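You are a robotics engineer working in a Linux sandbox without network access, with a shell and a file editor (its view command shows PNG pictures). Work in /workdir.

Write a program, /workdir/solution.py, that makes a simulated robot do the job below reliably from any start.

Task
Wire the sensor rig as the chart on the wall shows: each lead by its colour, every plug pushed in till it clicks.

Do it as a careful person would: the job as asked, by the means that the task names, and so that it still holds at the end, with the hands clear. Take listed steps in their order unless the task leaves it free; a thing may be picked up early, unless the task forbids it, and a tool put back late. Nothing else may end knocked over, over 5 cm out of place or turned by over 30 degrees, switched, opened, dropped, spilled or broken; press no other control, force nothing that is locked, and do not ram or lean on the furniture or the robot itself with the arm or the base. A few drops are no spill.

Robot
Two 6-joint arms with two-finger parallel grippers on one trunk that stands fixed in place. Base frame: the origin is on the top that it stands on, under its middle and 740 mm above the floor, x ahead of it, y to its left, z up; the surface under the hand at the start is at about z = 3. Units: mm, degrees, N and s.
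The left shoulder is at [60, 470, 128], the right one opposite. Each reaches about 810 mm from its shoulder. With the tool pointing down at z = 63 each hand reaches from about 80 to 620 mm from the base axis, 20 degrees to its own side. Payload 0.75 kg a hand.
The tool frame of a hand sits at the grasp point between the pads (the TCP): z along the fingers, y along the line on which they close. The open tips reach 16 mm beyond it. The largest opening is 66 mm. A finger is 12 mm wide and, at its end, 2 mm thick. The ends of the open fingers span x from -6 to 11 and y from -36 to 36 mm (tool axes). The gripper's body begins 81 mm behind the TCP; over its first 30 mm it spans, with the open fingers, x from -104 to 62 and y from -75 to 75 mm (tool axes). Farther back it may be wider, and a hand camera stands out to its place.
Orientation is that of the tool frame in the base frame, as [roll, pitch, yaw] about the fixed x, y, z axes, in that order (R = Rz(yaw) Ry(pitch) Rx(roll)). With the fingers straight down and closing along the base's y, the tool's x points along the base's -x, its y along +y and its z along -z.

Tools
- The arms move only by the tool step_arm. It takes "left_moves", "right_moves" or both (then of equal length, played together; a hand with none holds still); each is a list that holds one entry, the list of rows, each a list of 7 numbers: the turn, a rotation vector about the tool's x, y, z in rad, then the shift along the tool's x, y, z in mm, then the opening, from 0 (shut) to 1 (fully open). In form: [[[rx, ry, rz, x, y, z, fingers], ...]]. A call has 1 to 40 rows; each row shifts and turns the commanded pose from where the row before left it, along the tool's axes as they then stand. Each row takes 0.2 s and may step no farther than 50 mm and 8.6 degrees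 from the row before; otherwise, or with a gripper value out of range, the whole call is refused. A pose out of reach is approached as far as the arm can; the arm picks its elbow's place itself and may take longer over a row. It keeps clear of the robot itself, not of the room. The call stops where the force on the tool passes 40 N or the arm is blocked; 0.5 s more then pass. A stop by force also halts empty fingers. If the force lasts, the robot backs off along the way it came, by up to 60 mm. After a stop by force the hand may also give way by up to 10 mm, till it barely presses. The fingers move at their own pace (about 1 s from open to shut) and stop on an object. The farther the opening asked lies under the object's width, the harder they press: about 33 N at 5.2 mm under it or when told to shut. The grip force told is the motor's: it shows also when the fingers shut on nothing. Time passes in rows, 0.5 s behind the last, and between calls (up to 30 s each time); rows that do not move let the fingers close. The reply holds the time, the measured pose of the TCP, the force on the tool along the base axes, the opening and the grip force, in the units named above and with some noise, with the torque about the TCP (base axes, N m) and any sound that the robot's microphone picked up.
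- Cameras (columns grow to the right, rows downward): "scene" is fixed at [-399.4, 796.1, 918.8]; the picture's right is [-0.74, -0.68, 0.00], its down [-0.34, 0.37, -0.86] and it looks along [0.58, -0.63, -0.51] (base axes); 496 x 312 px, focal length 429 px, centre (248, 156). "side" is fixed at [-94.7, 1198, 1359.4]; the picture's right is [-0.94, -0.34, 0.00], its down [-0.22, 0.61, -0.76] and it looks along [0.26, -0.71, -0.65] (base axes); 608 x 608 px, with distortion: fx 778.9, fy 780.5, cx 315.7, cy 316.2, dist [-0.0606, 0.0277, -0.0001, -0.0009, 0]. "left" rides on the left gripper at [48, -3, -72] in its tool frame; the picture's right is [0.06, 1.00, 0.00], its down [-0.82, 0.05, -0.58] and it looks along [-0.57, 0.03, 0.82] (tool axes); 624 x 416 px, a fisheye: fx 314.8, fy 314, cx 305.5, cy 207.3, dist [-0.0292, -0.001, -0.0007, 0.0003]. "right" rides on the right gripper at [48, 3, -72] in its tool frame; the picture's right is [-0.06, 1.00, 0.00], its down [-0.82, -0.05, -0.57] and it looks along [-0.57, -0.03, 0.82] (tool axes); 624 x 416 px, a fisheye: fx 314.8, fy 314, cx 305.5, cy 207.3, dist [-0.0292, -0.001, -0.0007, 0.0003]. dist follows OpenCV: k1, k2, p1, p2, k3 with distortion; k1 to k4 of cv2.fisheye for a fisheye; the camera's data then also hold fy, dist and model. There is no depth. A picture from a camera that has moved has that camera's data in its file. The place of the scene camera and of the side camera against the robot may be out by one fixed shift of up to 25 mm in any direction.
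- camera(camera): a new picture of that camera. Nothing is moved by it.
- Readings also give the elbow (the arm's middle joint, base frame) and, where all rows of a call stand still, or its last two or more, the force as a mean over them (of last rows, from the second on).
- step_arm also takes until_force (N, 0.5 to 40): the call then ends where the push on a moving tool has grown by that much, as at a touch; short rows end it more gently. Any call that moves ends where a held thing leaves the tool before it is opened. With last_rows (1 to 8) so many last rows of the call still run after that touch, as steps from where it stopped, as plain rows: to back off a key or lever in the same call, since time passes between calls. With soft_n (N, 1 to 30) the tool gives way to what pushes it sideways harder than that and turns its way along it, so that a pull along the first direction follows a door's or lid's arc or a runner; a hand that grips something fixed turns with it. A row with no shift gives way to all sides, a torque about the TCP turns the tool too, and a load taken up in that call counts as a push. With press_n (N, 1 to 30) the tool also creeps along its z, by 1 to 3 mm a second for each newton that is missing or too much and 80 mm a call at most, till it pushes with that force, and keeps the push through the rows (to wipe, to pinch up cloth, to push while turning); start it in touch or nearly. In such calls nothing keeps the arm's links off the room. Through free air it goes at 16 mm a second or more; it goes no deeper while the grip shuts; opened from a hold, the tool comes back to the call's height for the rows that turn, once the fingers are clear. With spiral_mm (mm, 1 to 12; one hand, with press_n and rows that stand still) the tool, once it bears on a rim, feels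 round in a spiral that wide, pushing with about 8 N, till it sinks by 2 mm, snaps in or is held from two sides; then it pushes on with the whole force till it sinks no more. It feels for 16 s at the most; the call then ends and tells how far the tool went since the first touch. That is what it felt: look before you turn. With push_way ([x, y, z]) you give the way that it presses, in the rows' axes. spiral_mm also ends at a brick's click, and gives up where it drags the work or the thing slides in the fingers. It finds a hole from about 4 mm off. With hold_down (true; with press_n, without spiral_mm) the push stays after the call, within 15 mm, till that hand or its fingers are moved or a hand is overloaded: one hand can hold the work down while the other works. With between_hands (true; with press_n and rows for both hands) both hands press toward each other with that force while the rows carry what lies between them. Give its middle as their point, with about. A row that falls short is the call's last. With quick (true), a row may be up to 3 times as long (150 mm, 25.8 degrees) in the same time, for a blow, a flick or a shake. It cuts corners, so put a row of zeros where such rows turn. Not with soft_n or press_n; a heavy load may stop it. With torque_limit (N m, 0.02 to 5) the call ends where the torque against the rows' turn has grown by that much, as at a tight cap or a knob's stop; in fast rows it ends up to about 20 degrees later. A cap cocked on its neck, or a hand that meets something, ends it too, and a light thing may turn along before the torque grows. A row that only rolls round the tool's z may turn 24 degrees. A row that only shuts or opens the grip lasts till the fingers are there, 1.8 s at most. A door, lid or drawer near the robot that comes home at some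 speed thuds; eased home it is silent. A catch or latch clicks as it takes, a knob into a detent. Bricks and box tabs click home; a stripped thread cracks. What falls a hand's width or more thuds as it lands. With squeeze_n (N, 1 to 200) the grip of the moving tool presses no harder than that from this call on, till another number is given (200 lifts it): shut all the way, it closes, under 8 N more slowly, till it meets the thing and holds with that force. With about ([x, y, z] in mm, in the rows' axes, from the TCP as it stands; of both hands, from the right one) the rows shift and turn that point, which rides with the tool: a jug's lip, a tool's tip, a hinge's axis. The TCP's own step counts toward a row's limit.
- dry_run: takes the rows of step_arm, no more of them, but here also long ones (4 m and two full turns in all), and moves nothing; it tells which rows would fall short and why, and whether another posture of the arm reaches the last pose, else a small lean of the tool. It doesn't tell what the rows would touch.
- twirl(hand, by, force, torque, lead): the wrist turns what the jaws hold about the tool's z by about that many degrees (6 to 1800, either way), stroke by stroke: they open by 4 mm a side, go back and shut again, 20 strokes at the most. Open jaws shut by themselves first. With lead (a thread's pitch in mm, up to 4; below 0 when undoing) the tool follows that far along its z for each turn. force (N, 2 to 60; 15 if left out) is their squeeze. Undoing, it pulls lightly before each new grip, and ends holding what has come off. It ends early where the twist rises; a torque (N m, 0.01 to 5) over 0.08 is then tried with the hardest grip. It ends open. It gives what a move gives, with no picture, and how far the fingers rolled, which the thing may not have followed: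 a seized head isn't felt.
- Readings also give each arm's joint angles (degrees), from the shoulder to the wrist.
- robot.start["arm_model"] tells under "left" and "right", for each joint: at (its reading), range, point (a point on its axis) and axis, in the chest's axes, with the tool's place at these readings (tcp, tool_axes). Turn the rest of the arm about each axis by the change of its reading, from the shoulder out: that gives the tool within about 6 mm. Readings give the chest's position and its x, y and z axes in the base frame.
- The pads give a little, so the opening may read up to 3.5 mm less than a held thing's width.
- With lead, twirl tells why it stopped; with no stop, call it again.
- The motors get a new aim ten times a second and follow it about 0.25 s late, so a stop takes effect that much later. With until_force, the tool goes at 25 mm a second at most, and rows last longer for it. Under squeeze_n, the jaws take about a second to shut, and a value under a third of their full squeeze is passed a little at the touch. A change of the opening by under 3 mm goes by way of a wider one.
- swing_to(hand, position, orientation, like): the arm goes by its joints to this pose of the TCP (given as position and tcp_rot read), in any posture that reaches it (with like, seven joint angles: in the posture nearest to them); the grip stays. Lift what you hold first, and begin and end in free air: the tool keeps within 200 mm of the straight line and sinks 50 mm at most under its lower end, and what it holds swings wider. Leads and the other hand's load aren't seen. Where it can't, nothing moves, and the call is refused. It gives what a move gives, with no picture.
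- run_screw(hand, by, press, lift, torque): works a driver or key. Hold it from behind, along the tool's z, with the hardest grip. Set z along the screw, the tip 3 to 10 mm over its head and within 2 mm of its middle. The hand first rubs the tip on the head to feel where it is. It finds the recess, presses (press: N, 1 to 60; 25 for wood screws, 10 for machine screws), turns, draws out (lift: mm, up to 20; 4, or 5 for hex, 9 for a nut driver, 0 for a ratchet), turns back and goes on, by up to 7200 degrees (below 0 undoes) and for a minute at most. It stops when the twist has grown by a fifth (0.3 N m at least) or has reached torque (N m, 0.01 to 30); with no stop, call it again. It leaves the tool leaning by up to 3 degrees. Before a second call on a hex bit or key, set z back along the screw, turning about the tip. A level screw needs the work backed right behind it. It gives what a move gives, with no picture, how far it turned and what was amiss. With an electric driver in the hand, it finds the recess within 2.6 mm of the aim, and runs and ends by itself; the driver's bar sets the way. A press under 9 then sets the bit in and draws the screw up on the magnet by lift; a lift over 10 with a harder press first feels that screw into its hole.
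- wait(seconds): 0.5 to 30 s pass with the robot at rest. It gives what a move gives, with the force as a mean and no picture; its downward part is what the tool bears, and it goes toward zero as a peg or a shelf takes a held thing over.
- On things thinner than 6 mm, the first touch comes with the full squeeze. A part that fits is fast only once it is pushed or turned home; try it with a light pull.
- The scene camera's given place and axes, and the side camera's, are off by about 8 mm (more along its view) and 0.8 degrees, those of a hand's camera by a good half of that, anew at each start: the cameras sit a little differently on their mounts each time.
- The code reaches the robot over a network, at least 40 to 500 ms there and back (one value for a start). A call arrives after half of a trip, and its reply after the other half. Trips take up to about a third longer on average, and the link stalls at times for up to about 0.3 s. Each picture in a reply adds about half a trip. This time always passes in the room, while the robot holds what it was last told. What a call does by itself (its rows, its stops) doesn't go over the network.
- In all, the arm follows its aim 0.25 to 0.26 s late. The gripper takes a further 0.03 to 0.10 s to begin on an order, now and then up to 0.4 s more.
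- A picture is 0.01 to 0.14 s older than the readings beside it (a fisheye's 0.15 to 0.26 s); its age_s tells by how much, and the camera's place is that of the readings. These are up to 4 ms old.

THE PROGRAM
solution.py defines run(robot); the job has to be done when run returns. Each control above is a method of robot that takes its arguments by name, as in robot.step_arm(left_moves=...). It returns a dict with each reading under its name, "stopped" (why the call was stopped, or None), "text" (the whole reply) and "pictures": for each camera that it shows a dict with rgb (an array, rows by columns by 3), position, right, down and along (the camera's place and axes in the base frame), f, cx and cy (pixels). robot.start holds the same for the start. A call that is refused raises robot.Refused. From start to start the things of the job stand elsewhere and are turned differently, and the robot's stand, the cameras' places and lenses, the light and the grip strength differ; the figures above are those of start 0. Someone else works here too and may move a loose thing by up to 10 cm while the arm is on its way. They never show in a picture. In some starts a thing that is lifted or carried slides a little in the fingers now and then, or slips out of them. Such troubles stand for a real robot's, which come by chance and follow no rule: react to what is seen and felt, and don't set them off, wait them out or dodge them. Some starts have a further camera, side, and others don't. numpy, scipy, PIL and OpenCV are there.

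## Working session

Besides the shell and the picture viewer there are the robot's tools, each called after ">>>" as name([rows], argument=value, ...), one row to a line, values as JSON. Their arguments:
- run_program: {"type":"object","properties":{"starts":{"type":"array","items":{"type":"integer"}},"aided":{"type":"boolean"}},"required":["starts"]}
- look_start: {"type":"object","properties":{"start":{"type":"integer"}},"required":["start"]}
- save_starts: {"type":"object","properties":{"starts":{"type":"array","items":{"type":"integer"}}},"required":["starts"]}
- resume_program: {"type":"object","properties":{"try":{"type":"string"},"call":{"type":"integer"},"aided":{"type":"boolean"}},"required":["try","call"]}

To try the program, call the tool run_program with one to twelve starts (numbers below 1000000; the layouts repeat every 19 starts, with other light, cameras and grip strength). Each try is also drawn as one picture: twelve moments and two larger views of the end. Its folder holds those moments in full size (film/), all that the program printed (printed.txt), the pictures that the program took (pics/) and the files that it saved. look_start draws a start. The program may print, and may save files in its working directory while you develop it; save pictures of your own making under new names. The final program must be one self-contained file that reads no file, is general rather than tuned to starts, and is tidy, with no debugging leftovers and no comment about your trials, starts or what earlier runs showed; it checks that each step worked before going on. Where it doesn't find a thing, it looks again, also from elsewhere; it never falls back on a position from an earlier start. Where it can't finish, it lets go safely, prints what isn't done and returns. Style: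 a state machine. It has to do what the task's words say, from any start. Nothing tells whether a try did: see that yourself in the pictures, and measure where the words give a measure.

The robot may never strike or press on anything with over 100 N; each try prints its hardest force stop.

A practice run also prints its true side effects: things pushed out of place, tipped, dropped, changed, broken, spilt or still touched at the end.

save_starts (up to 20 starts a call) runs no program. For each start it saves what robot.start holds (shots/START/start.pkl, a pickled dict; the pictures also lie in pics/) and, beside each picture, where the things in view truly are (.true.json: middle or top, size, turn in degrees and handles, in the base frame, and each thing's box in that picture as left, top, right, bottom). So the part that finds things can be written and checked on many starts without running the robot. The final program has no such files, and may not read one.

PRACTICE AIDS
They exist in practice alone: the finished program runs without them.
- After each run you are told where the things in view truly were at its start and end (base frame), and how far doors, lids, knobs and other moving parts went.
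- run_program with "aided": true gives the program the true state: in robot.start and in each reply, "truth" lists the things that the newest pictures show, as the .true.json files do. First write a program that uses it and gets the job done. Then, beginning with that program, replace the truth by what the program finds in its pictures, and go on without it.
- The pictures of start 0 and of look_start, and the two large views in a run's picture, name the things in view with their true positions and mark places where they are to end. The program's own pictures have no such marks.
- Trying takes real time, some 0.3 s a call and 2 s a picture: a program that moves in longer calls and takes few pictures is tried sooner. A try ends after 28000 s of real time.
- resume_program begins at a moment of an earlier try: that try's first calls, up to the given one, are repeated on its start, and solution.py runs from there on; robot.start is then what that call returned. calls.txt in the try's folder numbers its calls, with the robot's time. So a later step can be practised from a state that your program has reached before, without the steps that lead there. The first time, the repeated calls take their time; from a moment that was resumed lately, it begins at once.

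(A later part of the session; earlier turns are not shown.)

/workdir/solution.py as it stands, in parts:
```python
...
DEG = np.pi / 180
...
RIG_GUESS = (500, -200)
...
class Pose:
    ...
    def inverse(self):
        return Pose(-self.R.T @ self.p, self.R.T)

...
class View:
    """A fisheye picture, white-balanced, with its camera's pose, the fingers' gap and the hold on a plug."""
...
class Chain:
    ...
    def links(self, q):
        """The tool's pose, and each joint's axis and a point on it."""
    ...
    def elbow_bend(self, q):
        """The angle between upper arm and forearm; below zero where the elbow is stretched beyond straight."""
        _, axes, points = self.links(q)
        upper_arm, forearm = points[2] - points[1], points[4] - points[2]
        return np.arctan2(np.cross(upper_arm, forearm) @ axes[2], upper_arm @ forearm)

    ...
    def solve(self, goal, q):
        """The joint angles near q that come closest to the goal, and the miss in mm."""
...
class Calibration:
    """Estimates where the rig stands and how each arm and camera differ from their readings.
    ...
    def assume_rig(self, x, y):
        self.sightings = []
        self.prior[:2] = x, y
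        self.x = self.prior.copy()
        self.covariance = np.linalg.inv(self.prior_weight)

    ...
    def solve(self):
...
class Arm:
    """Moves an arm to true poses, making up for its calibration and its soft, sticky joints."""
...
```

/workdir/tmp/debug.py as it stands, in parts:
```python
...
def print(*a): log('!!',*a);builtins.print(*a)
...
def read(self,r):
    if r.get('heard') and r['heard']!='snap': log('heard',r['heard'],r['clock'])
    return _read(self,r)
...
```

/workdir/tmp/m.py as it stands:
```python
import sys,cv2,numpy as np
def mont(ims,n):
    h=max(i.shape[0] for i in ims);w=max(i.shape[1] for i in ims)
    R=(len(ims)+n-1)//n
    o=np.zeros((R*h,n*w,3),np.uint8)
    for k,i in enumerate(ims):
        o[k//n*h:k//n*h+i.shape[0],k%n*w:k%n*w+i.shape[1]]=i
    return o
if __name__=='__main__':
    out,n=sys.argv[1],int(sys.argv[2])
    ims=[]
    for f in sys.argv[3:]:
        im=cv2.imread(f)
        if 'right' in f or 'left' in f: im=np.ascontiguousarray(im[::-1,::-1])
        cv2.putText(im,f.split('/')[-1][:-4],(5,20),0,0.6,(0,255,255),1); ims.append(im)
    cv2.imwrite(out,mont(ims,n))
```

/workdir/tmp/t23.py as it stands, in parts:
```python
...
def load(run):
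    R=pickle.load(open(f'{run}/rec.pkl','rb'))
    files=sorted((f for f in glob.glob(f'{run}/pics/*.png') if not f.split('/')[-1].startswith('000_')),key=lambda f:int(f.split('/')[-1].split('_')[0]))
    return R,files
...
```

>>> run_program(starts=[600041,600042,600043,600044,600045])

```text
start 600041: the program ran to its end; ended at 892 s after 584 calls; force stops 0; side effects: none; picture: runs/067_start600041/film.png
truly, at the start (base frame, mm): yellow lead middle [215.0, -210.0, 7.0]; yellow plug middle [299.0, -112.0, 11.0], turned -54.0 degrees; yellow plug middle [334.0, -181.0, 11.0], turned -62.0 degrees; blue lead middle [283.0, -85.0, 6.0]; blue plug middle [390.0, -17.0, 11.0], turned -77.0 degrees; blue plug middle [409.0, -98.0, 11.0], turned -77.0 degrees; orange lead middle [308.0, -413.0, 6.0]; orange plug middle [426.0, -367.0, 11.0], turned -88.0 degrees; orange plug middle [429.0, -451.0, 11.0], turned -88.0 degrees; green lead middle [296.0, -270.0, 6.0]; green plug middle [421.0, -248.0, 11.0], turned -100.0 degrees; green plug middle [407.0, -331.0, 11.0], turned -99.0 degrees; small oiler middle [210.0, 180.0, 59.0], turned -90.0 degrees; marking blue tin middle [210.0, 255.0, 16.0], turned -90.0 degrees; red caddy middle [400.0, 290.0, 15.0], turned -90.0 degrees; orange oilstone middle [200.0, 338.0, 13.0], turned 0.0 degrees
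truly, at the end (base frame, mm): yellow lead middle [356.0, -69.0, 28.0]; yellow plug middle [461.0, 40.0, 52.0], turned -90.0 degrees; yellow plug middle [461.0, -177.0, 53.0], turned -91.0 degrees; blue lead middle [382.0, 9.0, 27.0]; blue plug middle [461.0, -50.0, 52.0], turned 92.0 degrees; blue plug middle [346.0, -104.0, 11.0], turned -23.0 degrees; orange lead middle [345.0, -303.0, 29.0]; orange plug middle [460.0, -268.0, 53.0], turned -90.0 degrees; orange plug middle [461.0, -351.0, 53.0], turned -89.0 degrees; green lead middle [359.0, -320.0, 30.0]; green plug middle [461.0, -223.0, 53.0], turned -90.0 degrees; green plug middle [460.0, -441.0, 53.0], turned -88.0 degrees; black loupe middle [210.0, 410.0, 20.0], turned -90.0 degrees; orange oilstone middle [200.0, 338.0, 13.0], turned 0.0 degrees; red caddy middle [400.0, 290.0, 15.0], turned -90.0 degrees; small oiler middle [210.0, 180.0, 59.0], turned -90.0 degrees
approach: the plug cannot be taken as it lies
approach: the plug cannot be taken as it lies
approach: the plug cannot be taken as it lies
take: the fingers closed to 0.2 mm, which is not a plug's width
pull_out: a pose is out of reach
let_go: a pose is out of reach
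let_go: a pose is out of reach
let_go: a pose is out of reach
let_go: a pose is out of reach
let_go: a pose is out of reach
let_go: a pose is out of reach
let_go: a pose is out of reach
let_go: a pose is out of reach
let_go: a pose is out of reach
let_go: a pose is out of reach
let_go: a pose is out of reach
let_go: a pose is out of reach
let_go: a pose is out of reach
let_go: a pose is out of reach
let_go: a pose is out of reach
let_go: a pose is out of reach
let_go: a pose is out of reach
let_go: a pose is out of reach
let_go: a pose is out of reach
let_go: a pose is out of reach
let_go: a pose is out of reach
let_go: a pose is out of reach
let_go: a pose is out of reach
let_go: a pose is out of reach
let_go: a pose is out of reach
let_go: a pose is out of reach
let_go: a pose is out of reach
let_go: a pose is out of reach
let_go: a pose is out of reach
let_go: a pose is out of reach
let_go: a pose is out of reach
let_go: a pose is out of reach
let_go: a pose is out of reach
let_go: a pose is out of reach
let_go: a pose is out of reach
let_go: a pose is out of reach
let_go: a pose is out of reach
Not plugged in: hub port 1

start 600042: the program ran to its end; ended at 543 s after 394 calls; force stops 0; side effects: none; picture: runs/067_start600042/film.png
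truly, at the start (base frame, mm): yellow lead middle [260.0, -75.0, 6.0]; yellow plug middle [385.0, -97.0, 11.0], turned -119.0 degrees; yellow plug middle [344.0, -170.0, 11.0], turned -119.0 degrees; blue lead middle [251.0, 29.0, 6.0]; blue plug middle [376.0, 46.0, 11.0], turned -101.0 degrees; blue plug middle [360.0, -36.0, 11.0], turned -101.0 degrees; orange lead middle [175.0, -320.0, 6.0]; orange plug middle [299.0, -299.0, 11.0], turned -99.0 degrees; orange plug middle [286.0, -381.0, 11.0], turned -99.0 degrees; green lead middle [298.0, -327.0, 8.0]; green plug middle [402.0, -269.0, 11.0], turned -71.0 degrees; green plug middle [428.0, -349.0, 11.0], turned -71.0 degrees; small oiler middle [210.0, 180.0, 59.0], turned -90.0 degrees; marking blue tin middle [210.0, 255.0, 16.0], turned -90.0 degrees; red caddy middle [400.0, 290.0, 15.0], turned -90.0 degrees; orange oilstone middle [200.0, 338.0, 13.0], turned 0.0 degrees
truly, at the end (base frame, mm): yellow lead middle [355.0, -70.0, 33.0]; yellow plug middle [461.0, 40.0, 53.0], turned -89.0 degrees; yellow plug middle [461.0, -178.0, 53.0], turned -89.0 degrees; blue lead middle [345.0, -89.0, 31.0]; blue plug middle [461.0, -50.0, 53.0], turned -89.0 degrees; blue plug middle [461.0, -133.0, 54.0], turned -89.0 degrees; orange lead middle [345.0, -306.0, 32.0]; orange plug middle [461.0, -267.0, 54.0], turned -91.0 degrees; orange plug middle [461.0, -350.0, 53.0], turned -89.0 degrees; green lead middle [356.0, -323.0, 31.0]; green plug middle [460.0, -223.0, 54.0], turned -89.0 degrees; green plug middle [461.0, -440.0, 54.0], turned -91.0 degrees; black loupe middle [210.0, 410.0, 20.0], turned -90.0 degrees; red caddy middle [400.0, 290.0, 15.0], turned -90.0 degrees; marking blue tin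 middle [210.0, 255.0, 16.0], turned -90.0 degrees; small oiler middle [210.0, 180.0, 59.0], turned -90.0 degrees
The rig is wired as the chart shows.

start 600043: the program ran to its end; ended at 533 s after 396 calls; force stops 0; side effects: none; picture: runs/067_start600043/film.png
truly, at the start (base frame, mm): yellow lead middle [265.0, -129.0, 6.0]; yellow plug middle [383.0, -83.0, 11.0], turned -88.0 degrees; yellow plug middle [386.0, -167.0, 11.0], turned -88.0 degrees; blue lead middle [243.0, 8.0, 6.0]; blue plug middle [365.0, 43.0, 11.0], turned -93.0 degrees; blue plug middle [360.0, -41.0, 11.0], turned -93.0 degrees; orange lead middle [271.0, -353.0, 6.0]; orange plug middle [397.0, -366.0, 11.0], turned -115.0 degrees; orange plug middle [362.0, -442.0, 11.0], turned -115.0 degrees; green lead middle [214.0, -228.0, 6.0]; green plug middle [341.0, -228.0, 11.0], turned -110.0 degrees; green plug middle [313.0, -307.0, 11.0], turned -110.0 degrees; small oiler middle [210.0, 180.0, 59.0], turned -90.0 degrees; marking blue tin middle [210.0, 255.0, 16.0], turned -90.0 degrees; red caddy middle [400.0, 290.0, 15.0], turned -90.0 degrees; orange oilstone middle [200.0, 338.0, 13.0], turned 0.0 degrees
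truly, at the end (base frame, mm): yellow lead middle [355.0, -70.0, 33.0]; yellow plug middle [461.0, 40.0, 53.0], turned -89.0 degrees; yellow plug middle [461.0, -178.0, 53.0], turned -89.0 degrees; blue lead middle [345.0, -90.0, 30.0]; blue plug middle [461.0, -50.0, 53.0], turned -90.0 degrees; blue plug middle [461.0, -133.0, 53.0], turned -89.0 degrees; orange lead middle [345.0, -314.0, 31.0]; orange plug middle [460.0, -268.0, 53.0], turned -89.0 degrees; orange plug middle [461.0, -350.0, 54.0], turned -90.0 degrees; green lead middle [354.0, -330.0, 35.0]; green plug middle [461.0, -223.0, 54.0], turned -89.0 degrees; green plug middle [461.0, -440.0, 54.0], turned -91.0 degrees; black loupe middle [210.0, 410.0, 20.0], turned -90.0 degrees; orange oilstone middle [200.0, 338.0, 13.0], turned 0.0 degrees; red caddy middle [400.0, 290.0, 15.0], turned -90.0 degrees; marking blue tin middle [210.0, 255.0, 16.0], turned -90.0 degrees
The rig is wired as the chart shows.

start 600044: the program ran to its end; ended at 515 s after 390 calls; force stops 0; side effects: none; picture: runs/067_start600044/film.png
truly, at the start (base frame, mm): yellow lead middle [185.0, -82.0, 6.0]; yellow plug middle [311.0, -82.0, 11.0], turned -109.0 degrees; yellow plug middle [284.0, -161.0, 11.0], turned -109.0 degrees; blue lead middle [315.0, -58.0, 6.0]; blue plug middle [398.0, -29.0, 11.0], turned -60.0 degrees; blue plug middle [440.0, -101.0, 11.0], turned -60.0 degrees; orange lead middle [145.0, -293.0, 6.0]; orange plug middle [271.0, -277.0, 11.0], turned -105.0 degrees; orange plug middle [252.0, -362.0, 11.0], turned -99.0 degrees; green lead middle [233.0, -307.0, 6.0]; green plug middle [355.0, -272.0, 11.0], turned -93.0 degrees; green plug middle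 [350.0, -356.0, 11.0], turned -94.0 degrees; black loupe middle [210.0, 410.0, 20.0], turned -90.0 degrees; red caddy middle [400.0, 290.0, 15.0], turned -90.0 degrees; orange oilstone middle [200.0, 338.0, 13.0], turned 0.0 degrees; marking blue tin middle [210.0, 255.0, 16.0], turned -90.0 degrees
truly, at the end (base frame, mm): yellow lead middle [356.0, -71.0, 31.0]; yellow plug middle [461.0, 40.0, 54.0], turned -88.0 degrees; yellow plug middle [461.0, -177.0, 53.0], turned -90.0 degrees; blue lead middle [377.0, -35.0, 34.0]; blue plug middle [461.0, -50.0, 53.0], turned -89.0 degrees; blue plug middle [461.0, -132.0, 54.0], turned -91.0 degrees; orange lead middle [345.0, -307.0, 32.0]; orange plug middle [461.0, -267.0, 54.0], turned -90.0 degrees; orange plug middle [461.0, -350.0, 54.0], turned -90.0 degrees; green lead middle [356.0, -334.0, 30.0]; green plug middle [460.0, -223.0, 54.0], turned -88.0 degrees; green plug middle [461.0, -440.0, 54.0], turned -90.0 degrees; black loupe middle [210.0, 410.0, 20.0], turned -90.0 degrees; orange oilstone middle [200.0, 338.0, 13.0], turned 0.0 degrees; red caddy middle [400.0, 290.0, 15.0], turned -90.0 degrees; marking blue tin middle [210.0, 255.0, 16.0], turned -90.0 degrees
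The rig is wired as the chart shows.

start 600045: the program ran to its end; ended at 533 s after 402 calls; force stops 0; side effects: none; picture: runs/067_start600045/film.png
truly, at the start (base frame, mm): yellow lead middle [168.0, -228.0, 6.0]; yellow plug middle [287.0, -186.0, 11.0], turned -90.0 degrees; yellow plug middle [287.0, -269.0, 11.0], turned -90.0 degrees; blue lead middle [288.0, -15.0, 6.0]; blue plug middle [412.0, -38.0, 11.0], turned -120.0 degrees; blue plug middle [371.0, -110.0, 11.0], turned -120.0 degrees; orange lead middle [285.0, -323.0, 7.0]; orange plug middle [401.0, -272.0, 11.0], turned -85.0 degrees; orange plug middle [408.0, -356.0, 11.0], turned -85.0 degrees; green lead middle [240.0, -265.0, 7.0]; green plug middle [361.0, -226.0, 11.0], turned -92.0 degrees; green plug middle [358.0, -311.0, 11.0], turned -92.0 degrees; black loupe middle [210.0, 410.0, 20.0], turned -90.0 degrees; red caddy middle [400.0, 290.0, 15.0], turned -90.0 degrees; orange oilstone middle [200.0, 338.0, 13.0], turned 0.0 degrees; marking blue tin middle [210.0, 255.0, 16.0], turned -90.0 degrees
truly, at the end (base frame, mm): yellow lead middle [354.0, -68.0, 34.0]; yellow plug middle [461.0, 40.0, 53.0], turned -90.0 degrees; yellow plug middle [460.0, -178.0, 53.0], turned -90.0 degrees; blue lead middle [345.0, -92.0, 29.0]; blue plug middle [460.0, -50.0, 53.0], turned -91.0 degrees; blue plug middle [461.0, -133.0, 53.0], turned -90.0 degrees; orange lead middle [345.0, -310.0, 31.0]; orange plug middle [461.0, -268.0, 53.0], turned -90.0 degrees; orange plug middle [460.0, -350.0, 54.0], turned -90.0 degrees; green lead middle [354.0, -332.0, 35.0]; green plug middle [461.0, -223.0, 54.0], turned -88.0 degrees; green plug middle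 [460.0, -440.0, 54.0], turned -91.0 degrees; black loupe middle [210.0, 410.0, 20.0], turned -90.0 degrees; orange oilstone middle [200.0, 338.0, 13.0], turned 0.0 degrees; red caddy middle [400.0, 290.0, 15.0], turned -90.0 degrees; marking blue tin middle [210.0, 255.0, 16.0], turned -90.0 degrees
The rig is wired as the chart shows.
```

```bash
cd /workdir; cat src/50_arm.py; tail -75 runs/067_start600041/calls.txt | tr '\n' ';' | cut -c1-2200; ls runs/067_start600041/pics/*.png | tail -32 | xargs -n1 basename | tr '\n' ' '
```

```text
# ---------------------------------------------------------------- moving an arm

class Setback(Exception):
    """A step did not work out, but may be tried again."""


@contextlib.contextmanager
def noted(step):
    """Lets a Setback end a step early, and prints it."""
    try:
        yield
    except Setback as setback:
        print(f"{step}: {setback}")


class Arm:
    """Moves an arm to true poses, making up for its calibration and its soft, sticky joints."""
    HALF_BAND = np.array([0.17, 0.85, 0.5, 0.15, 0.2, 0.2]) * DEG
    STIFFNESS = np.array([75, 160, 237, 70, 70, 20]) * 1000.0
    EASY_POSTURE = np.array([0, 0, 90, 0, 90, 0]) * DEG
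    SHORTEST_REACH, LONGEST_REACH = 150.0, 585.0

    def __init__(self, robot, side, calibration):
        self.robot, self.side, self.calibration = robot, side, calibration
        self.chain = calibration.chains[side]
        self.opening = 1.0
        self.calibrated = False
        self.clicked = self.popped = False
        self._read(robot.start)
        self._forget_command()

    def _read(self, reply):
        self.reply = reply
        self.gap = reply[self.side + "_finger_gap"]
        self._listen(reply)
        guess = np.radians(reply[self.side + "_joint angles"])[self.chain.used]
        self.q = self.chain.solve(read_pose(reply, self.side), guess)[0]

    def _listen(self, reply):
        """A plug clicks as it latches and pops as it is pulled out."""
        heard = str(reply.get("heard"))
        self.clicked |= "snap" in heard or "click" in heard
        self.popped |= "pop" in heard

    def _forget_command(self):
        """slack: where each joint stands in its dead band. leaning: the joints' wind-up in a push."""
        self.target, self.slack, self.leaning = self.q, np.zeros(6), np.zeros(6)

    @property
    def pose(self):
        return self.calibration.tool(self.side, self.q)

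    @property
    def force(self):
        return self.calibration.base.R @ self.reply[self.side + "_wrist_force"]

    @property
    def holding(self):
        return self.opening == 0 and 11.5 < self.gap < 16

    def strain(self, goal):
        """Zero for an easy pose, more with the arm stretched or folded up or its wrist straight, inf out of reach."""
        q, miss = self.calibration.joints(self.side, goal, self.EASY_POSTURE)
        points = self.chain.links(q)[2]
        reach = np.linalg.norm(points[4] - points[1])
        if miss > 1 or not self.SHORTEST_REACH < reach < self.LONGEST_REACH:
            return np.inf
        stretched, folded = (reach - self.LONGEST_REACH + 25) / 25, (self.SHORTEST_REACH + 50 - reach) / 5
        return max(0, stretched, folded) + max(0, 15 - abs(q[4]) / DEG) / 4

    def joints(self, goal, near):
        q, miss = self.calibration.joints(self.side, goal, near)
        if miss > 2:
            raise Setback("a pose is out of reach")
        return q

    def row(self, command, step):
        return [*map(float, command.R.T @ step[3:]), *map(float, command.R.T @ step[:3]), self.opening]

    def send(self, rows, rest, **options):
        rows = rows + [[0.0] * 6 + [self.opening]] * rest
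        for first in range(0, len(rows), 40):
            self._read(self.robot.step_arm(**{self.side + "_moves": [rows[first:first + 40]]}, **options))
            if self.reply["stopped"]:
                self._forget_command()
                raise Setback(self.reply["stopped"])

    def path_through(self, goals, stride):
        """Joint angles along straight lines through the goals, slowing down at the end."""
        path, pose, q = [], self.pose, self.q
        for goal in goals:
            step = pose.step_to(goal)
            count = int(max(np.linalg.norm(step[:3]) / stride, np.linalg.norm(step[3:]) / (7 * DEG))) + 1
            shares = np.arange(1, count + 1) / count
            if goal is goals[-1]:
                shares = np.r_[shares[:-1], 1 - 0.25 / count, 1]
            for share in shares:
                q = self.joints(pose.nudged(share * step), q)
                path.append(q)
            pose = goal
        return path

    def run_along(self, path, rest=2):
        """Runs through the joint angles; a joint that turns back gets its dead band added."""
        rows, q, slack = [], self.q, self.slack
        command = self.chain.pose(q + slack * self.HALF_BAND)
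        for target in path:
            slack, q = np.clip(slack + (target - q) / (0.03 * DEG), -1, 1), target
            step = command.step_to(self.chain.pose(q + slack * self.HALF_BAND))
            parts = int(max(np.linalg.norm(step[:3]) / 48, np.linalg.norm(step[3:]) / (8.3 * DEG))) + 1
            for _ in range(parts):
                rows.append(self.row(command, step / parts))
                command = command.nudged(step / parts)
        self.send(rows, rest)
        self.target, self.slack = q, slack

    def move(self, *goals, stride=35):
        self.run_along(self.path_through(goals, stride))

    def bend_elbow(self):
        """Makes an elbow that is straight, or stretched beyond, bend upward.

        Drawing the hand in would jam it at its stop; turning the hand past the wrist's range dips the forearm.
        """
        for _ in range(3):
            bend = self.chain.elbow_bend(self.q)
            if bend < 5 * DEG:
                posture = self.q + bend * np.array([0, 0.5, -1, 0, 0, 0])
                posture[4] = self.chain.limits[4, 1] + 10 * DEG
                self.run_along(np.linspace(self.q, posture, 6)[1:], 6)
                self._forget_command()
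        if self.chain.elbow_bend(self.q) < 5 * DEG:
            raise Setback(f"the {self.side} arm's elbow stays straight")

    def edge(self, goal, gain=0.5):
        """A small step on to the goal that also makes up a share of the last step's miss."""
        offset = self.slack * self.HALF_BAND
        last = self.chain.pose(self.target + offset)
        command = last.nudged(gain * last.step_to(self.chain.pose(self.q + offset)))
        self.target = self.joints(goal, self.q)
        self.send([self.row(command, command.step_to(self.chain.pose(self.target + offset)))], 1)

    def lean(self, force, steer):
        """Winds the joints up to push with a force, and nudges the tool by steer."""
        to_base = self.calibration.base.R.T
        J = self.chain.jacobian(self.q)
        leaning = J[:3].T @ (to_base @ force) / self.STIFFNESS
        step = J @ (leaning - self.leaning) + np.kron(np.eye(2), to_base) @ steer
        self.leaning = leaning
        parts = int(np.linalg.norm(step[:3]) / 10) + 1
        self.send([self.row(self.chain.pose(self.q), step / parts)] * parts, 2)

    def relax(self):
        if self.leaning.any():
            self.lean(np.zeros(3), np.zeros(6))
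            self._forget_command()

    def set_gap(self, gap, squeeze=200):
        self.opening = float(gap / FULL_GAP)
        self.send([], 4, squeeze_n=squeeze)

    def look(self, filled, match=0, hold=None):
        """A picture with its true pose. With match, at least so many sockets must be recognised."""
        reply = self.robot.camera(camera=self.side)
        self._listen(reply)
        view, calibration = View(reply["pictures"][self.side], self.gap, hold), self.calibration
        self.q = self.chain.solve(view.reported @ calibration.mounts[self.side].inverse(), self.q)[0]
        locate(view, calibration, self.side, self.q, filled, match)
        return view


def locate(view, calibration, side, q, filled, match):
    """Sets a view's true pose from the rig's face, if that shows, and improves the calibration."""
    to_tool = calibration.mount(side).inverse()
    expected, covariance = calibration.expect(side, q)
    view.pose = expected
    view.tool = expected @ to_tool
    if match:
        count, pose = match_sockets(view, covariance)
        if count < match:
            return
        view.pose, view.tool = pose, pose @ to_tool
    sighting = fit_face(view, covariance, filled)
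    if sighting is None:
        view.pose = expected
    else:
        calibration.add_sighting(side, q, *sighting)
        view.located = True
    view.tool = view.pose @ calibration.mount(side).inverse()


510 777.5 s step_arm;511 778.7 s step_arm;512 779.8 s step_arm;513 780.9 s step_arm;514 782.0 s step_arm;515 783.1 s step_arm;516 785.0 s step_arm;517 787.8 s step_arm;518 788.0 s camera;519 790.2 s step_arm;520 792.1 s step_arm;521 793.3 s step_arm;522 794.4 s step_arm;523 794.6 s camera;524 796.1 s step_arm;525 797.2 s step_arm;526 798.4 s step_arm;527 799.5 s step_arm;528 800.6 s step_arm;529 801.8 s step_arm;530 802.9 s step_arm;531 804.1 s step_arm;532 805.7 s step_arm;533 807.0 s step_arm;534 808.3 s step_arm;535 809.6 s step_arm;536 810.9 s step_arm;537 812.2 s step_arm;538 814.5 s step_arm;539 816.3 s step_arm;540 818.2 s step_arm;541 820.0 s step_arm;542 822.5 s step_arm;543 822.7 s camera;544 826.3 s step_arm;545 826.5 s camera;546 833.6 s step_arm;547 833.8 s camera;548 835.8 s step_arm;549 837.3 s step_arm;550 838.8 s step_arm;551 840.4 s step_arm;552 841.9 s step_arm;553 843.4 s step_arm;554 845.0 s step_arm;555 846.5 s step_arm;556 848.0 s step_arm;557 849.6 s step_arm;558 851.2 s step_arm;559 852.7 s step_arm;560 854.3 s step_arm;561 855.9 s step_arm;562 857.4 s step_arm;563 858.9 s step_arm;564 860.5 s step_arm;565 862.1 s step_arm;566 863.7 s step_arm;567 865.2 s step_arm;568 866.8 s step_arm;569 868.4 s step_arm;570 869.9 s step_arm;571 871.5 s step_arm;572 873.1 s step_arm;573 874.6 s step_arm;574 876.2 s step_arm;575 877.8 s step_arm;576 879.3 s step_arm;577 880.9 s step_arm;578 882.5 s step_arm;579 884.1 s step_arm;580 885.7 s step_arm;581 887.3 s step_arm;582 888.8 s step_arm;583 890.4 s step_arm;584 891.9 s step_arm;
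472_right.png 474_right.png 476_right.png 478_right.png 481_right.png 495_right.png 497_right.png 499_right.png 502_right.png 504_right.png 506_right.png 518_right.png 520_right.png 522_right.png 524_right.png 527_right.png 529_right.png 543_right.png 545_right.png 547_right.png 550_right.png 552_right.png 554_right.png 556_right.png 558_right.png 560_right.png 562_right.png 571_right.png 576_right.png 597_right.png 599_right.png 601_right.png 
```

View /workdir/runs/067_start600041/film.png

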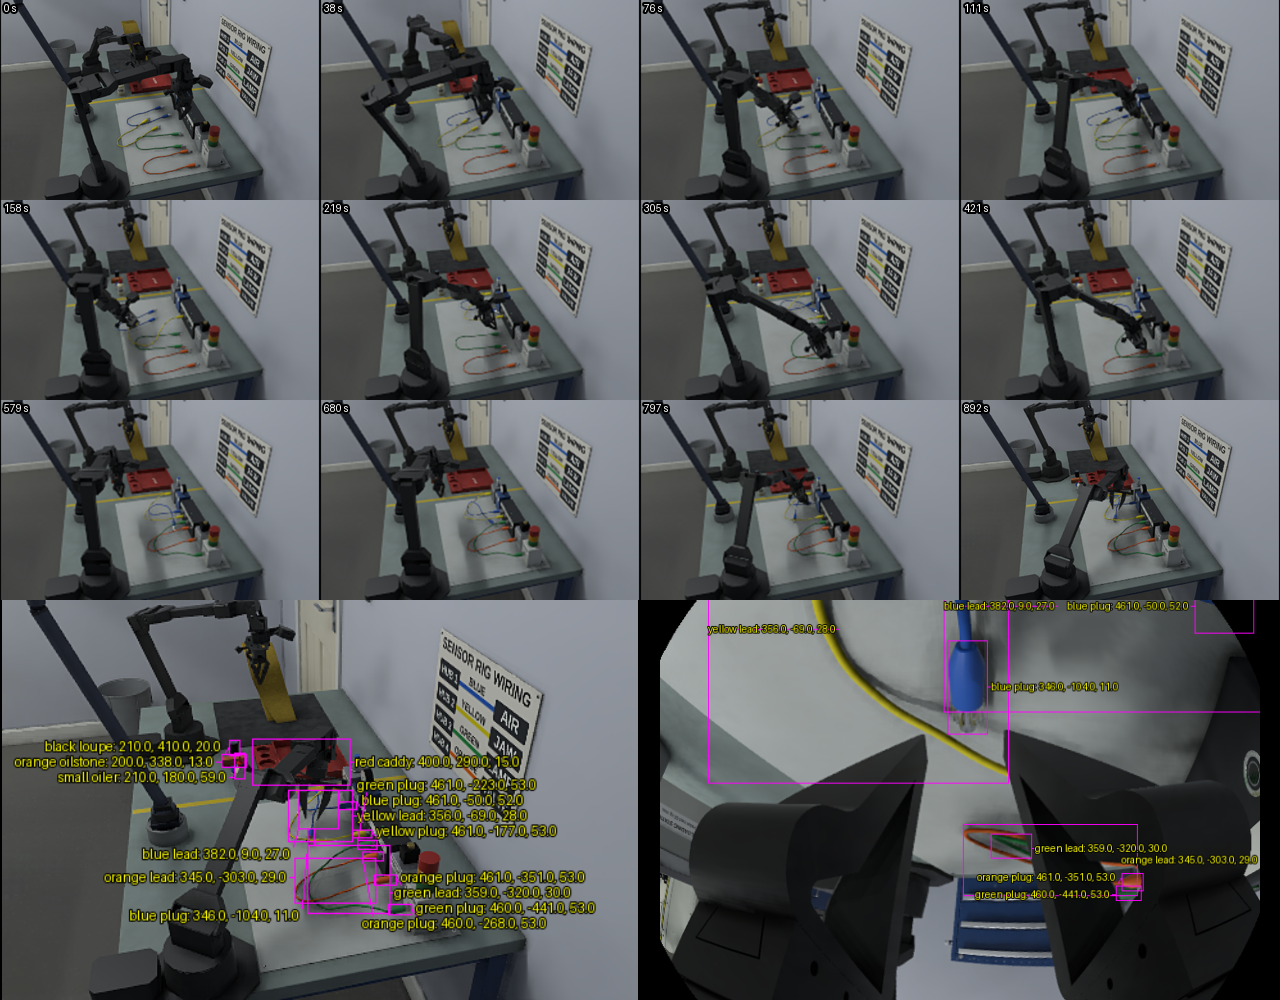

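>>> save_starts(starts=[600041])

```text
shots/600041: start.pkl, pics/000_scene.true.json, pics/000_right.true.json, pics/000_left.true.json, pics/000_side.true.json
```

```bash
cd /workdir; cat > tmp/repro41.py <<'E'
import pickle,json,glob,sys,numpy as np
from PIL import Image
exec(open('solution.py').read())
np.set_printoptions(precision=1,suppress=True,linewidth=200)
run_dir,st='runs/067_start600041','600041'
start=pickle.load(open(f'shots/{st}/start.pkl','rb'))
cal=Calibration(start);cal.assume_rig(*RIG_GUESS)
def pic(f):
    d=json.load(open(f[:-4]+'.json'));d['rgb']=np.array(Image.open(f).convert('RGB'));return d
side='right';ch=cal.chains[side];print(ch.limits.T/DEG)
q=np.radians(start[side+'_joint angles'])[ch.used]
files=[f for f in sorted(glob.glob(run_dir+'/pics/*_right.png')) if '/000_' not in f]
for n,f in enumerate(files):
    v=View(pic(f),66.)
    t=v.reported@cal.mounts[side].inverse()
    q,miss=ch.solve(t,Arm.EASY_POSTURE)
    pts=ch.links(q)[2]
    if n>len(files)-45: print(f[-13:-10],t.p,q/DEG,round(miss,1),'reach',round(np.linalg.norm(pts[4]-pts[1])),'bend',round(ch.elbow_bend(q)/DEG))
E
python3 tmp/repro41.py; sed -n 60,121p src/60_planning.py
```

```text
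[[-175. -104.    2. -175. -105. -175.]
 [ 175.   70.  178.  175.  126.  175.]]
432 [ 262.3 -104.4  212.6] [ 67.8   6.7  86.  -14.3  81.2  68.6] 0.0 reach 481 bend 75
434 [ 258.6 -290.5  218.3] [ 48.5 -24.1 116.7  -8.7  77.5  48.8] 0.0 reach 367 bend 105
436 [ 189.8 -319.1  200.4] [ 56.1 -35.2 127.1  -6.8  81.7  55.8] 0.0 reach 322 bend 116
439 [186.6 -94.2 192.2] [75.5  6.  89.9 -8.2 82.3 75.9] 0.0 reach 469 bend 79
441 [ 453.3 -230.5  128.7] [ 29.6  16.5  87.5   4.4  68.3 -27. ] 0.0 reach 476 bend 76
445 [261.4 -99.4 213. ] [ 68.2   7.6  84.7 -14.4  81.8  68.7] 0.0 reach 485 bend 74
447 [ 256.8 -292.6  217.3] [ 48.4 -24.8 117.4  -8.6  77.2  48.4] 0.0 reach 364 bend 106
449 [ 190.6 -318.5  198.8] [ 56.3 -34.7 127.2  -7.2  81.6  56.6] 0.0 reach 321 bend 116
451 [186.7 -94.6 196.1] [75.4  5.8 89.3 -8.  83.  75.4] 0.0 reach 471 bend 78
453 [ 370.9 -132.5  139.4] [ 52.2  14.   90.  -12.3  66.   55.3] 0.0 reach 468 bend 79
455 [ 372.9 -214.4  150.5] [ 44.2   2.2 104.  -11.4  61.6  47.5] 0.0 reach 418 bend 93
470 [261.1 -99.1 209.7] [ 68.1   7.4  85.5 -14.1  80.9  68.7] 0.0 reach 483 bend 74
472 [ 258.1 -290.7  217.9] [ 48.4 -24.4 117.   -8.6  77.1  48.8] 0.0 reach 365 bend 106
474 [ 187.  -317.7  200. ] [ 57.2 -34.9 127.   -7.1  82.2  57.2] 0.0 reach 322 bend 116
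476 [190.3 -98.  193.3] [74.9  5.5 90.3 -8.4 82.3 75.3] 0.0 reach 467 bend 79
478 [ 375.3 -109.6  144.4] [ 53.5  17.8  83.4 -12.2  69.   55.7] 0.0 reach 490 bend 72
481 [ 373.3 -192.7  150. ] [ 46.5   5.1 100.4 -11.9  62.7  50.1] 0.0 reach 432 bend 89
495 [ 261.1 -101.8  217.6] [ 68.    6.3  85.7 -14.2  80.9  68.5] 0.0 reach 482 bend 74
497 [ 258.1 -290.6  216.4] [ 48.7 -23.8 116.8  -8.9  77.7  48.8] 0.0 reach 367 bend 106
499 [ 189.8 -318.5  201.4] [ 56.6 -34.9 126.8  -7.2  82.1  56.9] 0.0 reach 323 bend 116
502 [185.6 -94.9 191.5] [75.5  5.9 90.1 -8.1 82.3 75.5] 0.0 reach 468 bend 79
504 [ 446.1 -106.1  130.9] [ 45.8  39.5  49.1  -6.6  93.3 107.9] 0.0 reach 573 bend 38
506 [ 412.5 -153.1   74.6] [ 49.1  28.2  81.1 -18.   73.6 107.7] 0.0 reach 497 bend 70
518 [ 260.  -102.9  218.8] [ 68.1   5.7  86.2 -14.2  80.6  68.8] 0.0 reach 481 bend 75
520 [ 260.  -291.7  213. ] [ 48.2 -23.5 117.1  -8.9  77.2  48.3] 0.0 reach 365 bend 106
522 [ 189.3 -318.3  200. ] [ 56.6 -34.8 127.   -7.1  82.   56.5] 0.0 reach 322 bend 116
524 [186.8 -92.9 191.8] [75.5  6.3 89.5 -8.3 82.4 75.8] 0.0 reach 470 bend 78
527 [ 339.1 -103.8  147.8] [ 57.9  14.6  87.6 -13.   68.9  60.3] 0.0 reach 476 bend 76
529 [ 345.8 -184.3  150.1] [ 50.8   2.8 103.3 -13.2  62.8  54.7] 0.0 reach 421 bend 92
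543 [378.1  -7.8 135.9] [ 62.   30.4  67.4 -20.3  66.1  54.4] 0.0 reach 535 bend 56
545 [ 387.3 -150.1  138.9] [ 50.9  11.5  94.9 -17.4  60.2  56.6] 0.0 reach 452 bend 84
547 [ 388.3 -241.5  136.2] [ 41.2   0.1 110.4 -16.   53.7  48.2] 0.0 reach 393 bend 99
550 [ 386.  -393.3  136.3] [ 16.4 -14.1 125.9  -7.2  47.4  19.8] 0.0 reach 327 bend 115
552 [ 368.5 -198.6  144. ] [ 51.8   1.3 109.4 -27.4  54.5  63.8] 0.0 reach 397 bend 98
554 [375.  -52.5 144.4] [ 61.5  23.9  76.8 -24.9  66.7  67.8] 0.0 reach 509 bend 66
556 [375.6 -25.4 143.4] [ 59.   19.7  85.2 -16.7  46.7  31.4] 0.0 reach 484 bend 74
558 [ 263.7 -102.6  219.9] [ 67.2   6.7  84.5 -13.3  82.1  67.5] 0.0 reach 486 bend 73
560 [ 389.  -128.   127.4] [48.4 19.9 82.7 -5.9 70.8 45.7] 0.0 reach 492 bend 71
562 [410.  -88.1  69.3] [ 56.8  24.7  92.6 -34.6  47.2  73.3] 0.0 reach 460 bend 81
571 [382.4 -87.7  92.5] [ 59.7  20.3  94.6 -33.6  50.6  74.1] 0.0 reach 452 bend 83
576 [408.6 -44.5  62.6] [ 60.3  32.1  81.4 -34.9  53.1  77.6] 0.0 reach 496 bend 70
597 [ 260.5 -100.6  217.3] [ 67.8   6.6  85.1 -13.4  81.3  68.2] 0.0 reach 484 bend 74
599 [ 377.9 -140.   128.6] [ 44.7  15.8  88.6   3.5  67.4 -25. ] 0.0 reach 473 bend 77
601 [355.7 -83.6  69.3] [ 53.5  54.   37.8  -2.4 115.3 160.3] 0.0 reach 590 bend 27
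    lowest = tool.apply(HAND_POINTS)[:, 2].min()
    return tool.shifted(max(0, MAT_Z + 1.2 - lowest) * Z)


def plug_at_socket(socket, distance, R):
    """A plug's pose with its nose that far in front of a socket."""
    return Pose(SOCKETS[socket] - distance * X - NOSE_REACH * R[:, 0], R)


def plan_insertion(arm, hold, socket, filled):
    """The cost and the plug's axes for the best way to push it in with this hold."""
    best = np.inf, None
    for roll in sorted(range(-35, 36, 7), key=abs):
        cost = abs(roll) / 14
        if cost >= best[0]:
            break
        R = turn(roll * DEG * X)
        tool = plug_at_socket(socket, SEATED_RIM - NOSE_REACH, R) @ hold.inverse()
        if tool.R[0, 0] < 0 and not collides(tool, filled):
            best = min(best, (cost + arm.strain(tool), R), key=lambda option: option[0])
    return best


@dataclass
class Grasp:
    """How an arm takes a plug; backward is with the plug's nose towards the wrist."""
    arm: Arm
    pitch: float
    roll: float
    backward: bool
    cost: float

    def hold(self, **options):
        return make_hold(self.pitch, self.roll, self.backward, **options)


def plan_grasp(arms, plug, socket, filled, failed):
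    """The best way to take a plug: one that serves to push it in, else one to lay it down anew.

    It must serve even if the plug sits a little tipped in the fingers. The like of the failed grasps is avoided.
    """
    options = [Grasp(arm, pitch * DEG, roll * DEG, backward,
                     abs(pitch - PITCH / DEG) / 6 + abs(roll) / 4 + ARM_COST[arm.side] + RELAY_COST * backward)
               for arm in arms for pitch in (32, 27, 22, 37, 42, 10, 0, -15) for roll in (0, -7, 7, -14, 14)
               for backward in (False, True)]
    best = None
    for grasp in sorted(options, key=lambda option: option.cost):
        if best and grasp.cost >= best.cost:
            break
        tool = grasp_pose(plug.pose, grasp.hold())
        if not can_come_down(tool, filled):
            continue
        grasp.cost += grasp.arm.strain(tool)
        grasp.cost += sum(3 + 2 * (other.pitch == grasp.pitch) for other in failed
                          if other.arm is grasp.arm and other.backward == grasp.backward)
        if np.isfinite(grasp.cost) and not grasp.backward:
            holds = [centred(make_hold(grasp.pitch + tip * DEG, grasp.roll)) for tip in (-3, 3)]
            grasp.cost += min(RELAY_COST, max(plan_insertion(grasp.arm, hold, socket, filled)[0] for hold in holds))
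        if grasp.cost < (best.cost if best else np.inf):
            best = grasp
    return best
```

```bash
cd /workdir; P=runs/067_start600041/pics; python3 tmp/m.py tmp/a.png 3 $P/445_right.png $P/504_right.png $P/506_right.png $P/518_right.png $P/560_right.png $P/562_right.png $P/571_right.png $P/597_right.png $P/601_right.png
```

```text
(no output)
```

View /workdir/tmp/a.png

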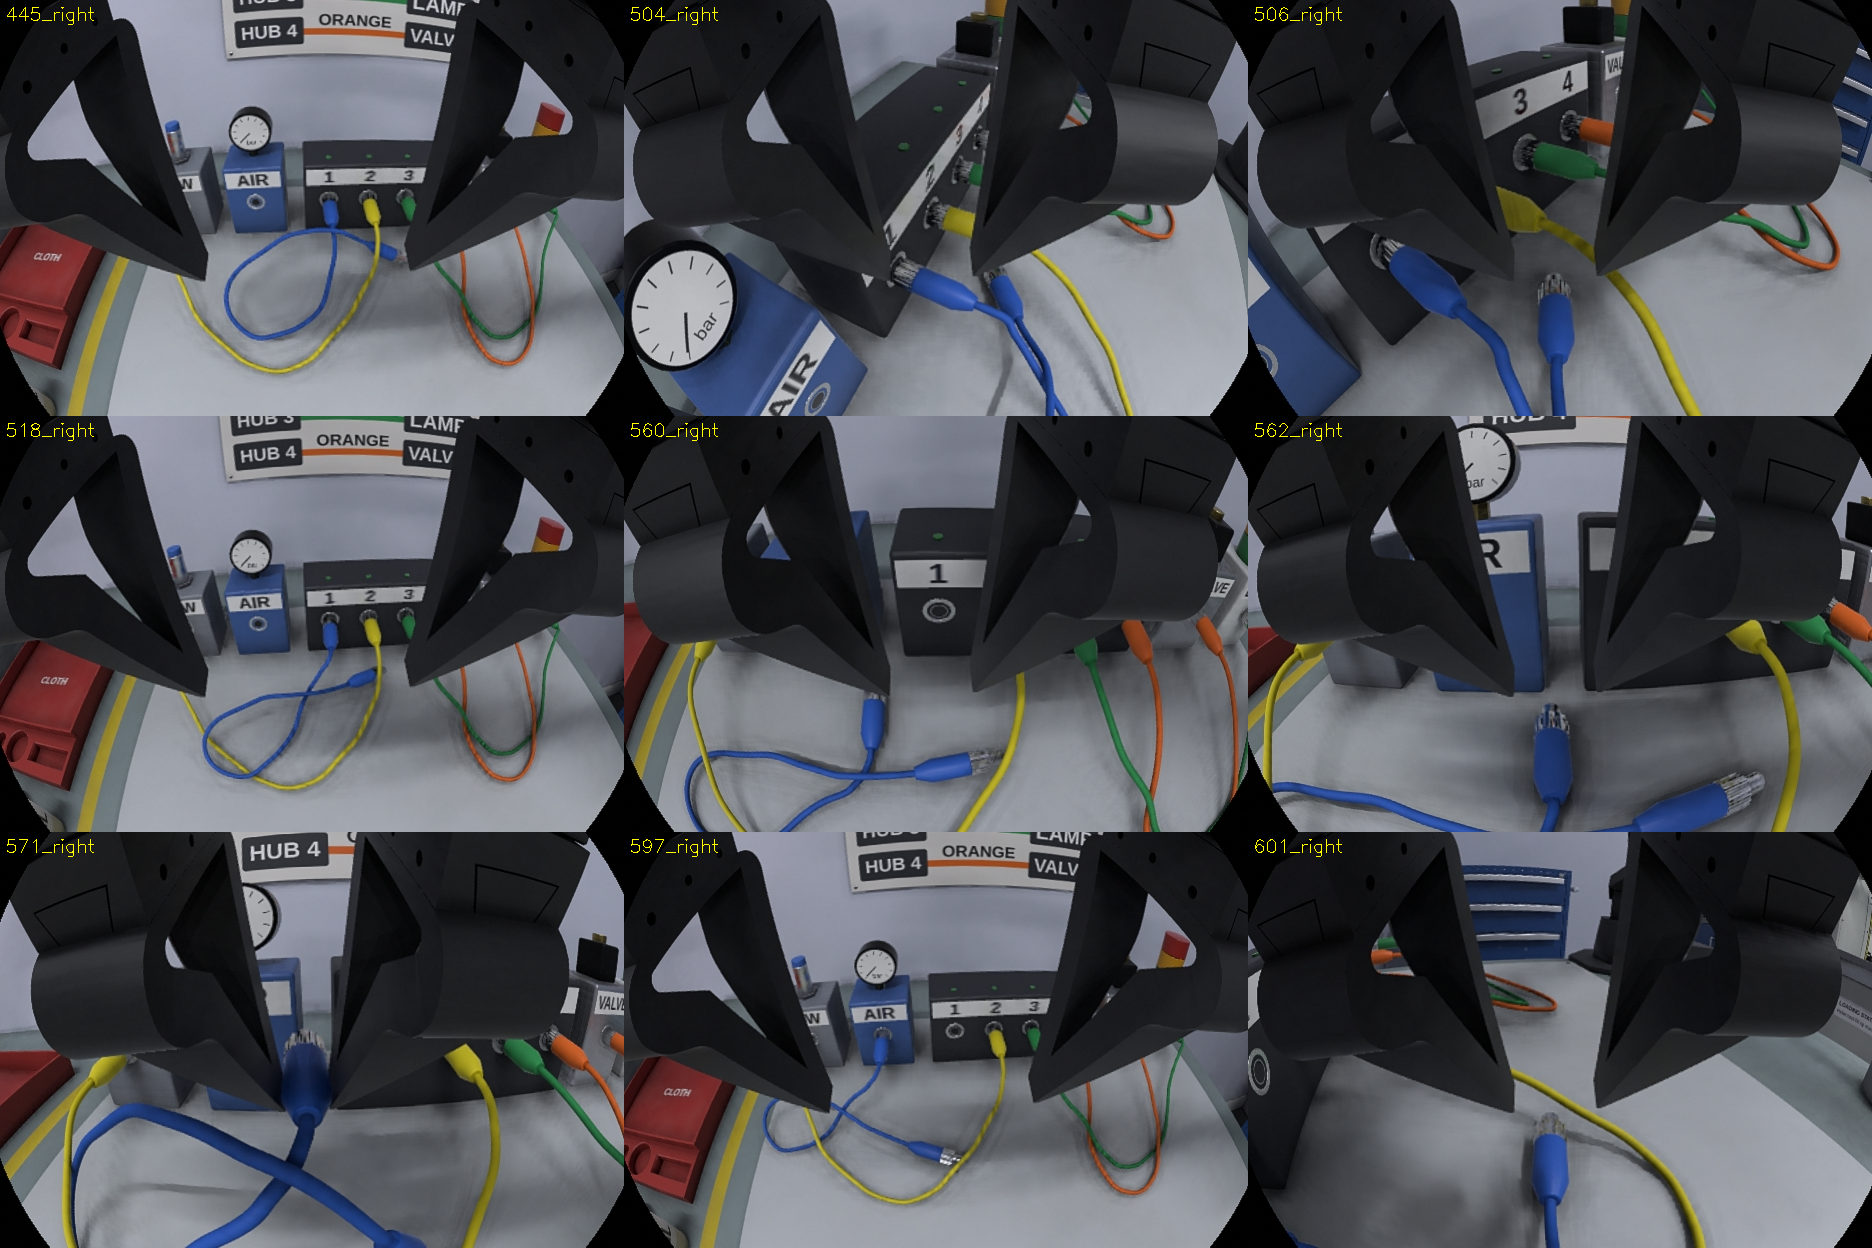

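```bash
cd /workdir; cat tmp/seed.py; echo ------; head -40 tmp/faults.py; grep -n "park(\|\.rise()\|look_from(" src/70_job.py | head -30; awk '$4=="camera"' runs/067_start600041/calls.txt | tail -48 | tr '\n' ';'
```

```text
import pickle, sys, numpy as np
sys.path.insert(0,'.')
import solution as S
from solution import *
rng=np.random.default_rng(0)
def strain(a, goal, seed):
    q, miss = a.calibration.joints(a.side, goal, seed)
    points = a.chain.links(q)[2]
    reach = np.linalg.norm(points[4] - points[1])
    if miss > 1 or reach > a.LONGEST_REACH: return np.inf
    return max(0, reach - a.LONGEST_REACH + 25) / 25 + max(0, 15 - abs(q[4]) / DEG) / 4
for s in (0,4,16,700002,600007):
    st = pickle.load(open(f'shots/{s}/start.pkl','rb'))
    class R: start=st; Refused=RuntimeError
    j=S.Job(R()); j.calibration.assume_rig(*RIG_GUESS)
    for a in j.arms:
        c=a.chain
        up, fore = c.points[2]-c.points[1], c.points[4]-c.points[2]
        straight = c.home[2]-np.arctan2(np.cross(up,fore)@c.axes[2], up@fore)
        n=d1=d2=0
        for k in range(250):
            y = rng.uniform(100,330) if a.side=='left' else rng.uniform(-280,280)
            goal=Pose(np.array([rng.uniform(-280,-10),y,rng.uniform(10,230)]), attitude(rng.uniform(-50,50)*DEG, rng.uniform(-5,45)*DEG, rng.uniform(-20,20)*DEG))
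            s1=strain(a,goal,c.home); s2=strain(a,goal,np.radians([0,0,90,0,90,0]))
            n+=np.isfinite(s2); d1+= np.isfinite(s2) and not np.isfinite(s1); d2+= np.isfinite(s1) and not np.isfinite(s2)
        print(s,a.side,'straight',round(straight/DEG,1),'reachable',n,'only neutral',d1,'only home',d2)
------

_choose=Job.choose
LEFT=[0]
def choose(self,plug,socket):
    if plug.pose.p[1]>130 and LEFT[0]<2 and socket not in self.filled:
        self.plug,self.socket,self.hold,self.misses=plug,socket,None,0
        self.grasp=plan_grasp(self.arms[1:],plug,socket,self.filled-{socket},[])
        if self.grasp: return True
        log('# left cannot')
    return _choose(self,plug,socket)
Job.choose=choose
_take=Job.take
def take(self):
    if self.arm.side=='left': LEFT[0]+=1
    return _take(self)
Job.take=take
_mh=Job.measure_hold
N=[0]
def measure_hold(self):
    N[0]+=1
    if N[0] in (2,7,14):
        log('# drop at',self.nose().round())
        self.arm.robot.step_arm(**{self.arm.side+'_moves':[[[0,0,0,0,0,0,.5]]*3]})
        self.arm.send([],5)
    return _mh(self)
Job.measure_hold=measure_hold
83:    def park(self, arm):
89:            self.rise()
90:            self.park(self.arm)
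93:    def look_from(self, pose, match=0):
98:        self.rise()
107:            views.append(self.look_from(pose, match=3 if sum(view.located for view in views) < 2 else 2))
120:            view = self.look_from(pose)
219:            self.park(left)
221:            view = self.look_from(self.calibration.base @ pose, match=6)
231:            view = self.look_from(pose)
267:        sightings = [self.follow(self.look_from(over.shifted(aside * Y))) for aside in (40, -40)]
424:            view = self.look_from(pose)
485:        self.rise()
492:        self.rise()
493:        self.park(self.arm)
376 555.9 s camera;378 558.5 s camera;380 561.7 s camera;382 565.4 s camera;385 570.3 s camera;387 573.5 s camera;389 575.9 s camera;391 579.2 s camera;393 582.9 s camera;397 589.5 s camera;399 592.6 s camera;401 595.1 s camera;403 598.3 s camera;405 601.7 s camera;407 604.1 s camera;421 631.1 s camera;423 634.2 s camera;425 636.7 s camera;427 639.9 s camera;429 643.1 s camera;431 645.5 s camera;445 671.6 s camera;447 674.7 s camera;449 677.2 s camera;451 680.4 s camera;453 684.4 s camera;455 687.0 s camera;467 707.1 s camera;469 710.2 s camera;471 712.6 s camera;473 715.9 s camera;475 718.8 s camera;477 721.3 s camera;491 749.3 s camera;493 752.1 s camera;495 754.5 s camera;497 757.2 s camera;499 760.2 s camera;501 763.1 s camera;503 766.0 s camera;505 769.0 s camera;507 772.0 s camera;509 774.8 s camera;518 788.0 s camera;523 794.6 s camera;543 822.7 s camera;545 826.5 s camera;547 833.8 s camera;
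```

```bash
cd /workdir; grep -n "def plan_lay_down" -A32 src/60_planning.py
```

```text
283:def plan_lay_down(arm, hold, socket, filled, views):
284-    """A free place on the mat where the held plug can be laid so that it is easy to take again."""
285-    now = arm.pose @ hold
286-    options = []
287-    for x, y, yaw in itertools.product((-90, -120, -150), range(-220, 221, 20), range(-90, 91, 30)):
288-        pose = Pose(np.array([x, y, LYING_Z]), turn(yaw * DEG * Z))
289-        around = np.array([[(u, v, -4.5) for u in range(-35, 21, 5)] for v in range(-21, 22, 3)])
290-        crowding = max(leads_at([view], pose.apply(around)).mean() for view in views)
291-        under_lead = any(abs(y - SOCKETS[s, 1]) < 25 for s in filled)
292-        distance = np.linalg.norm(pose.p - now.p) + 0.5 * abs(y - SOCKETS[socket, 1])
293-        options.append((30 * crowding + 2 * under_lead + abs(yaw) / 20 + distance / 80 + 3 * (y > 190), pose))
294-    for _, pose in sorted(options, key=lambda option: option[0]):
295-        tool = grasp_pose(pose, hold)
296-        if can_come_down(tool, filled) and np.isfinite(arm.strain(tool)):
297-            return tool
298-    return None
299-
300-
```

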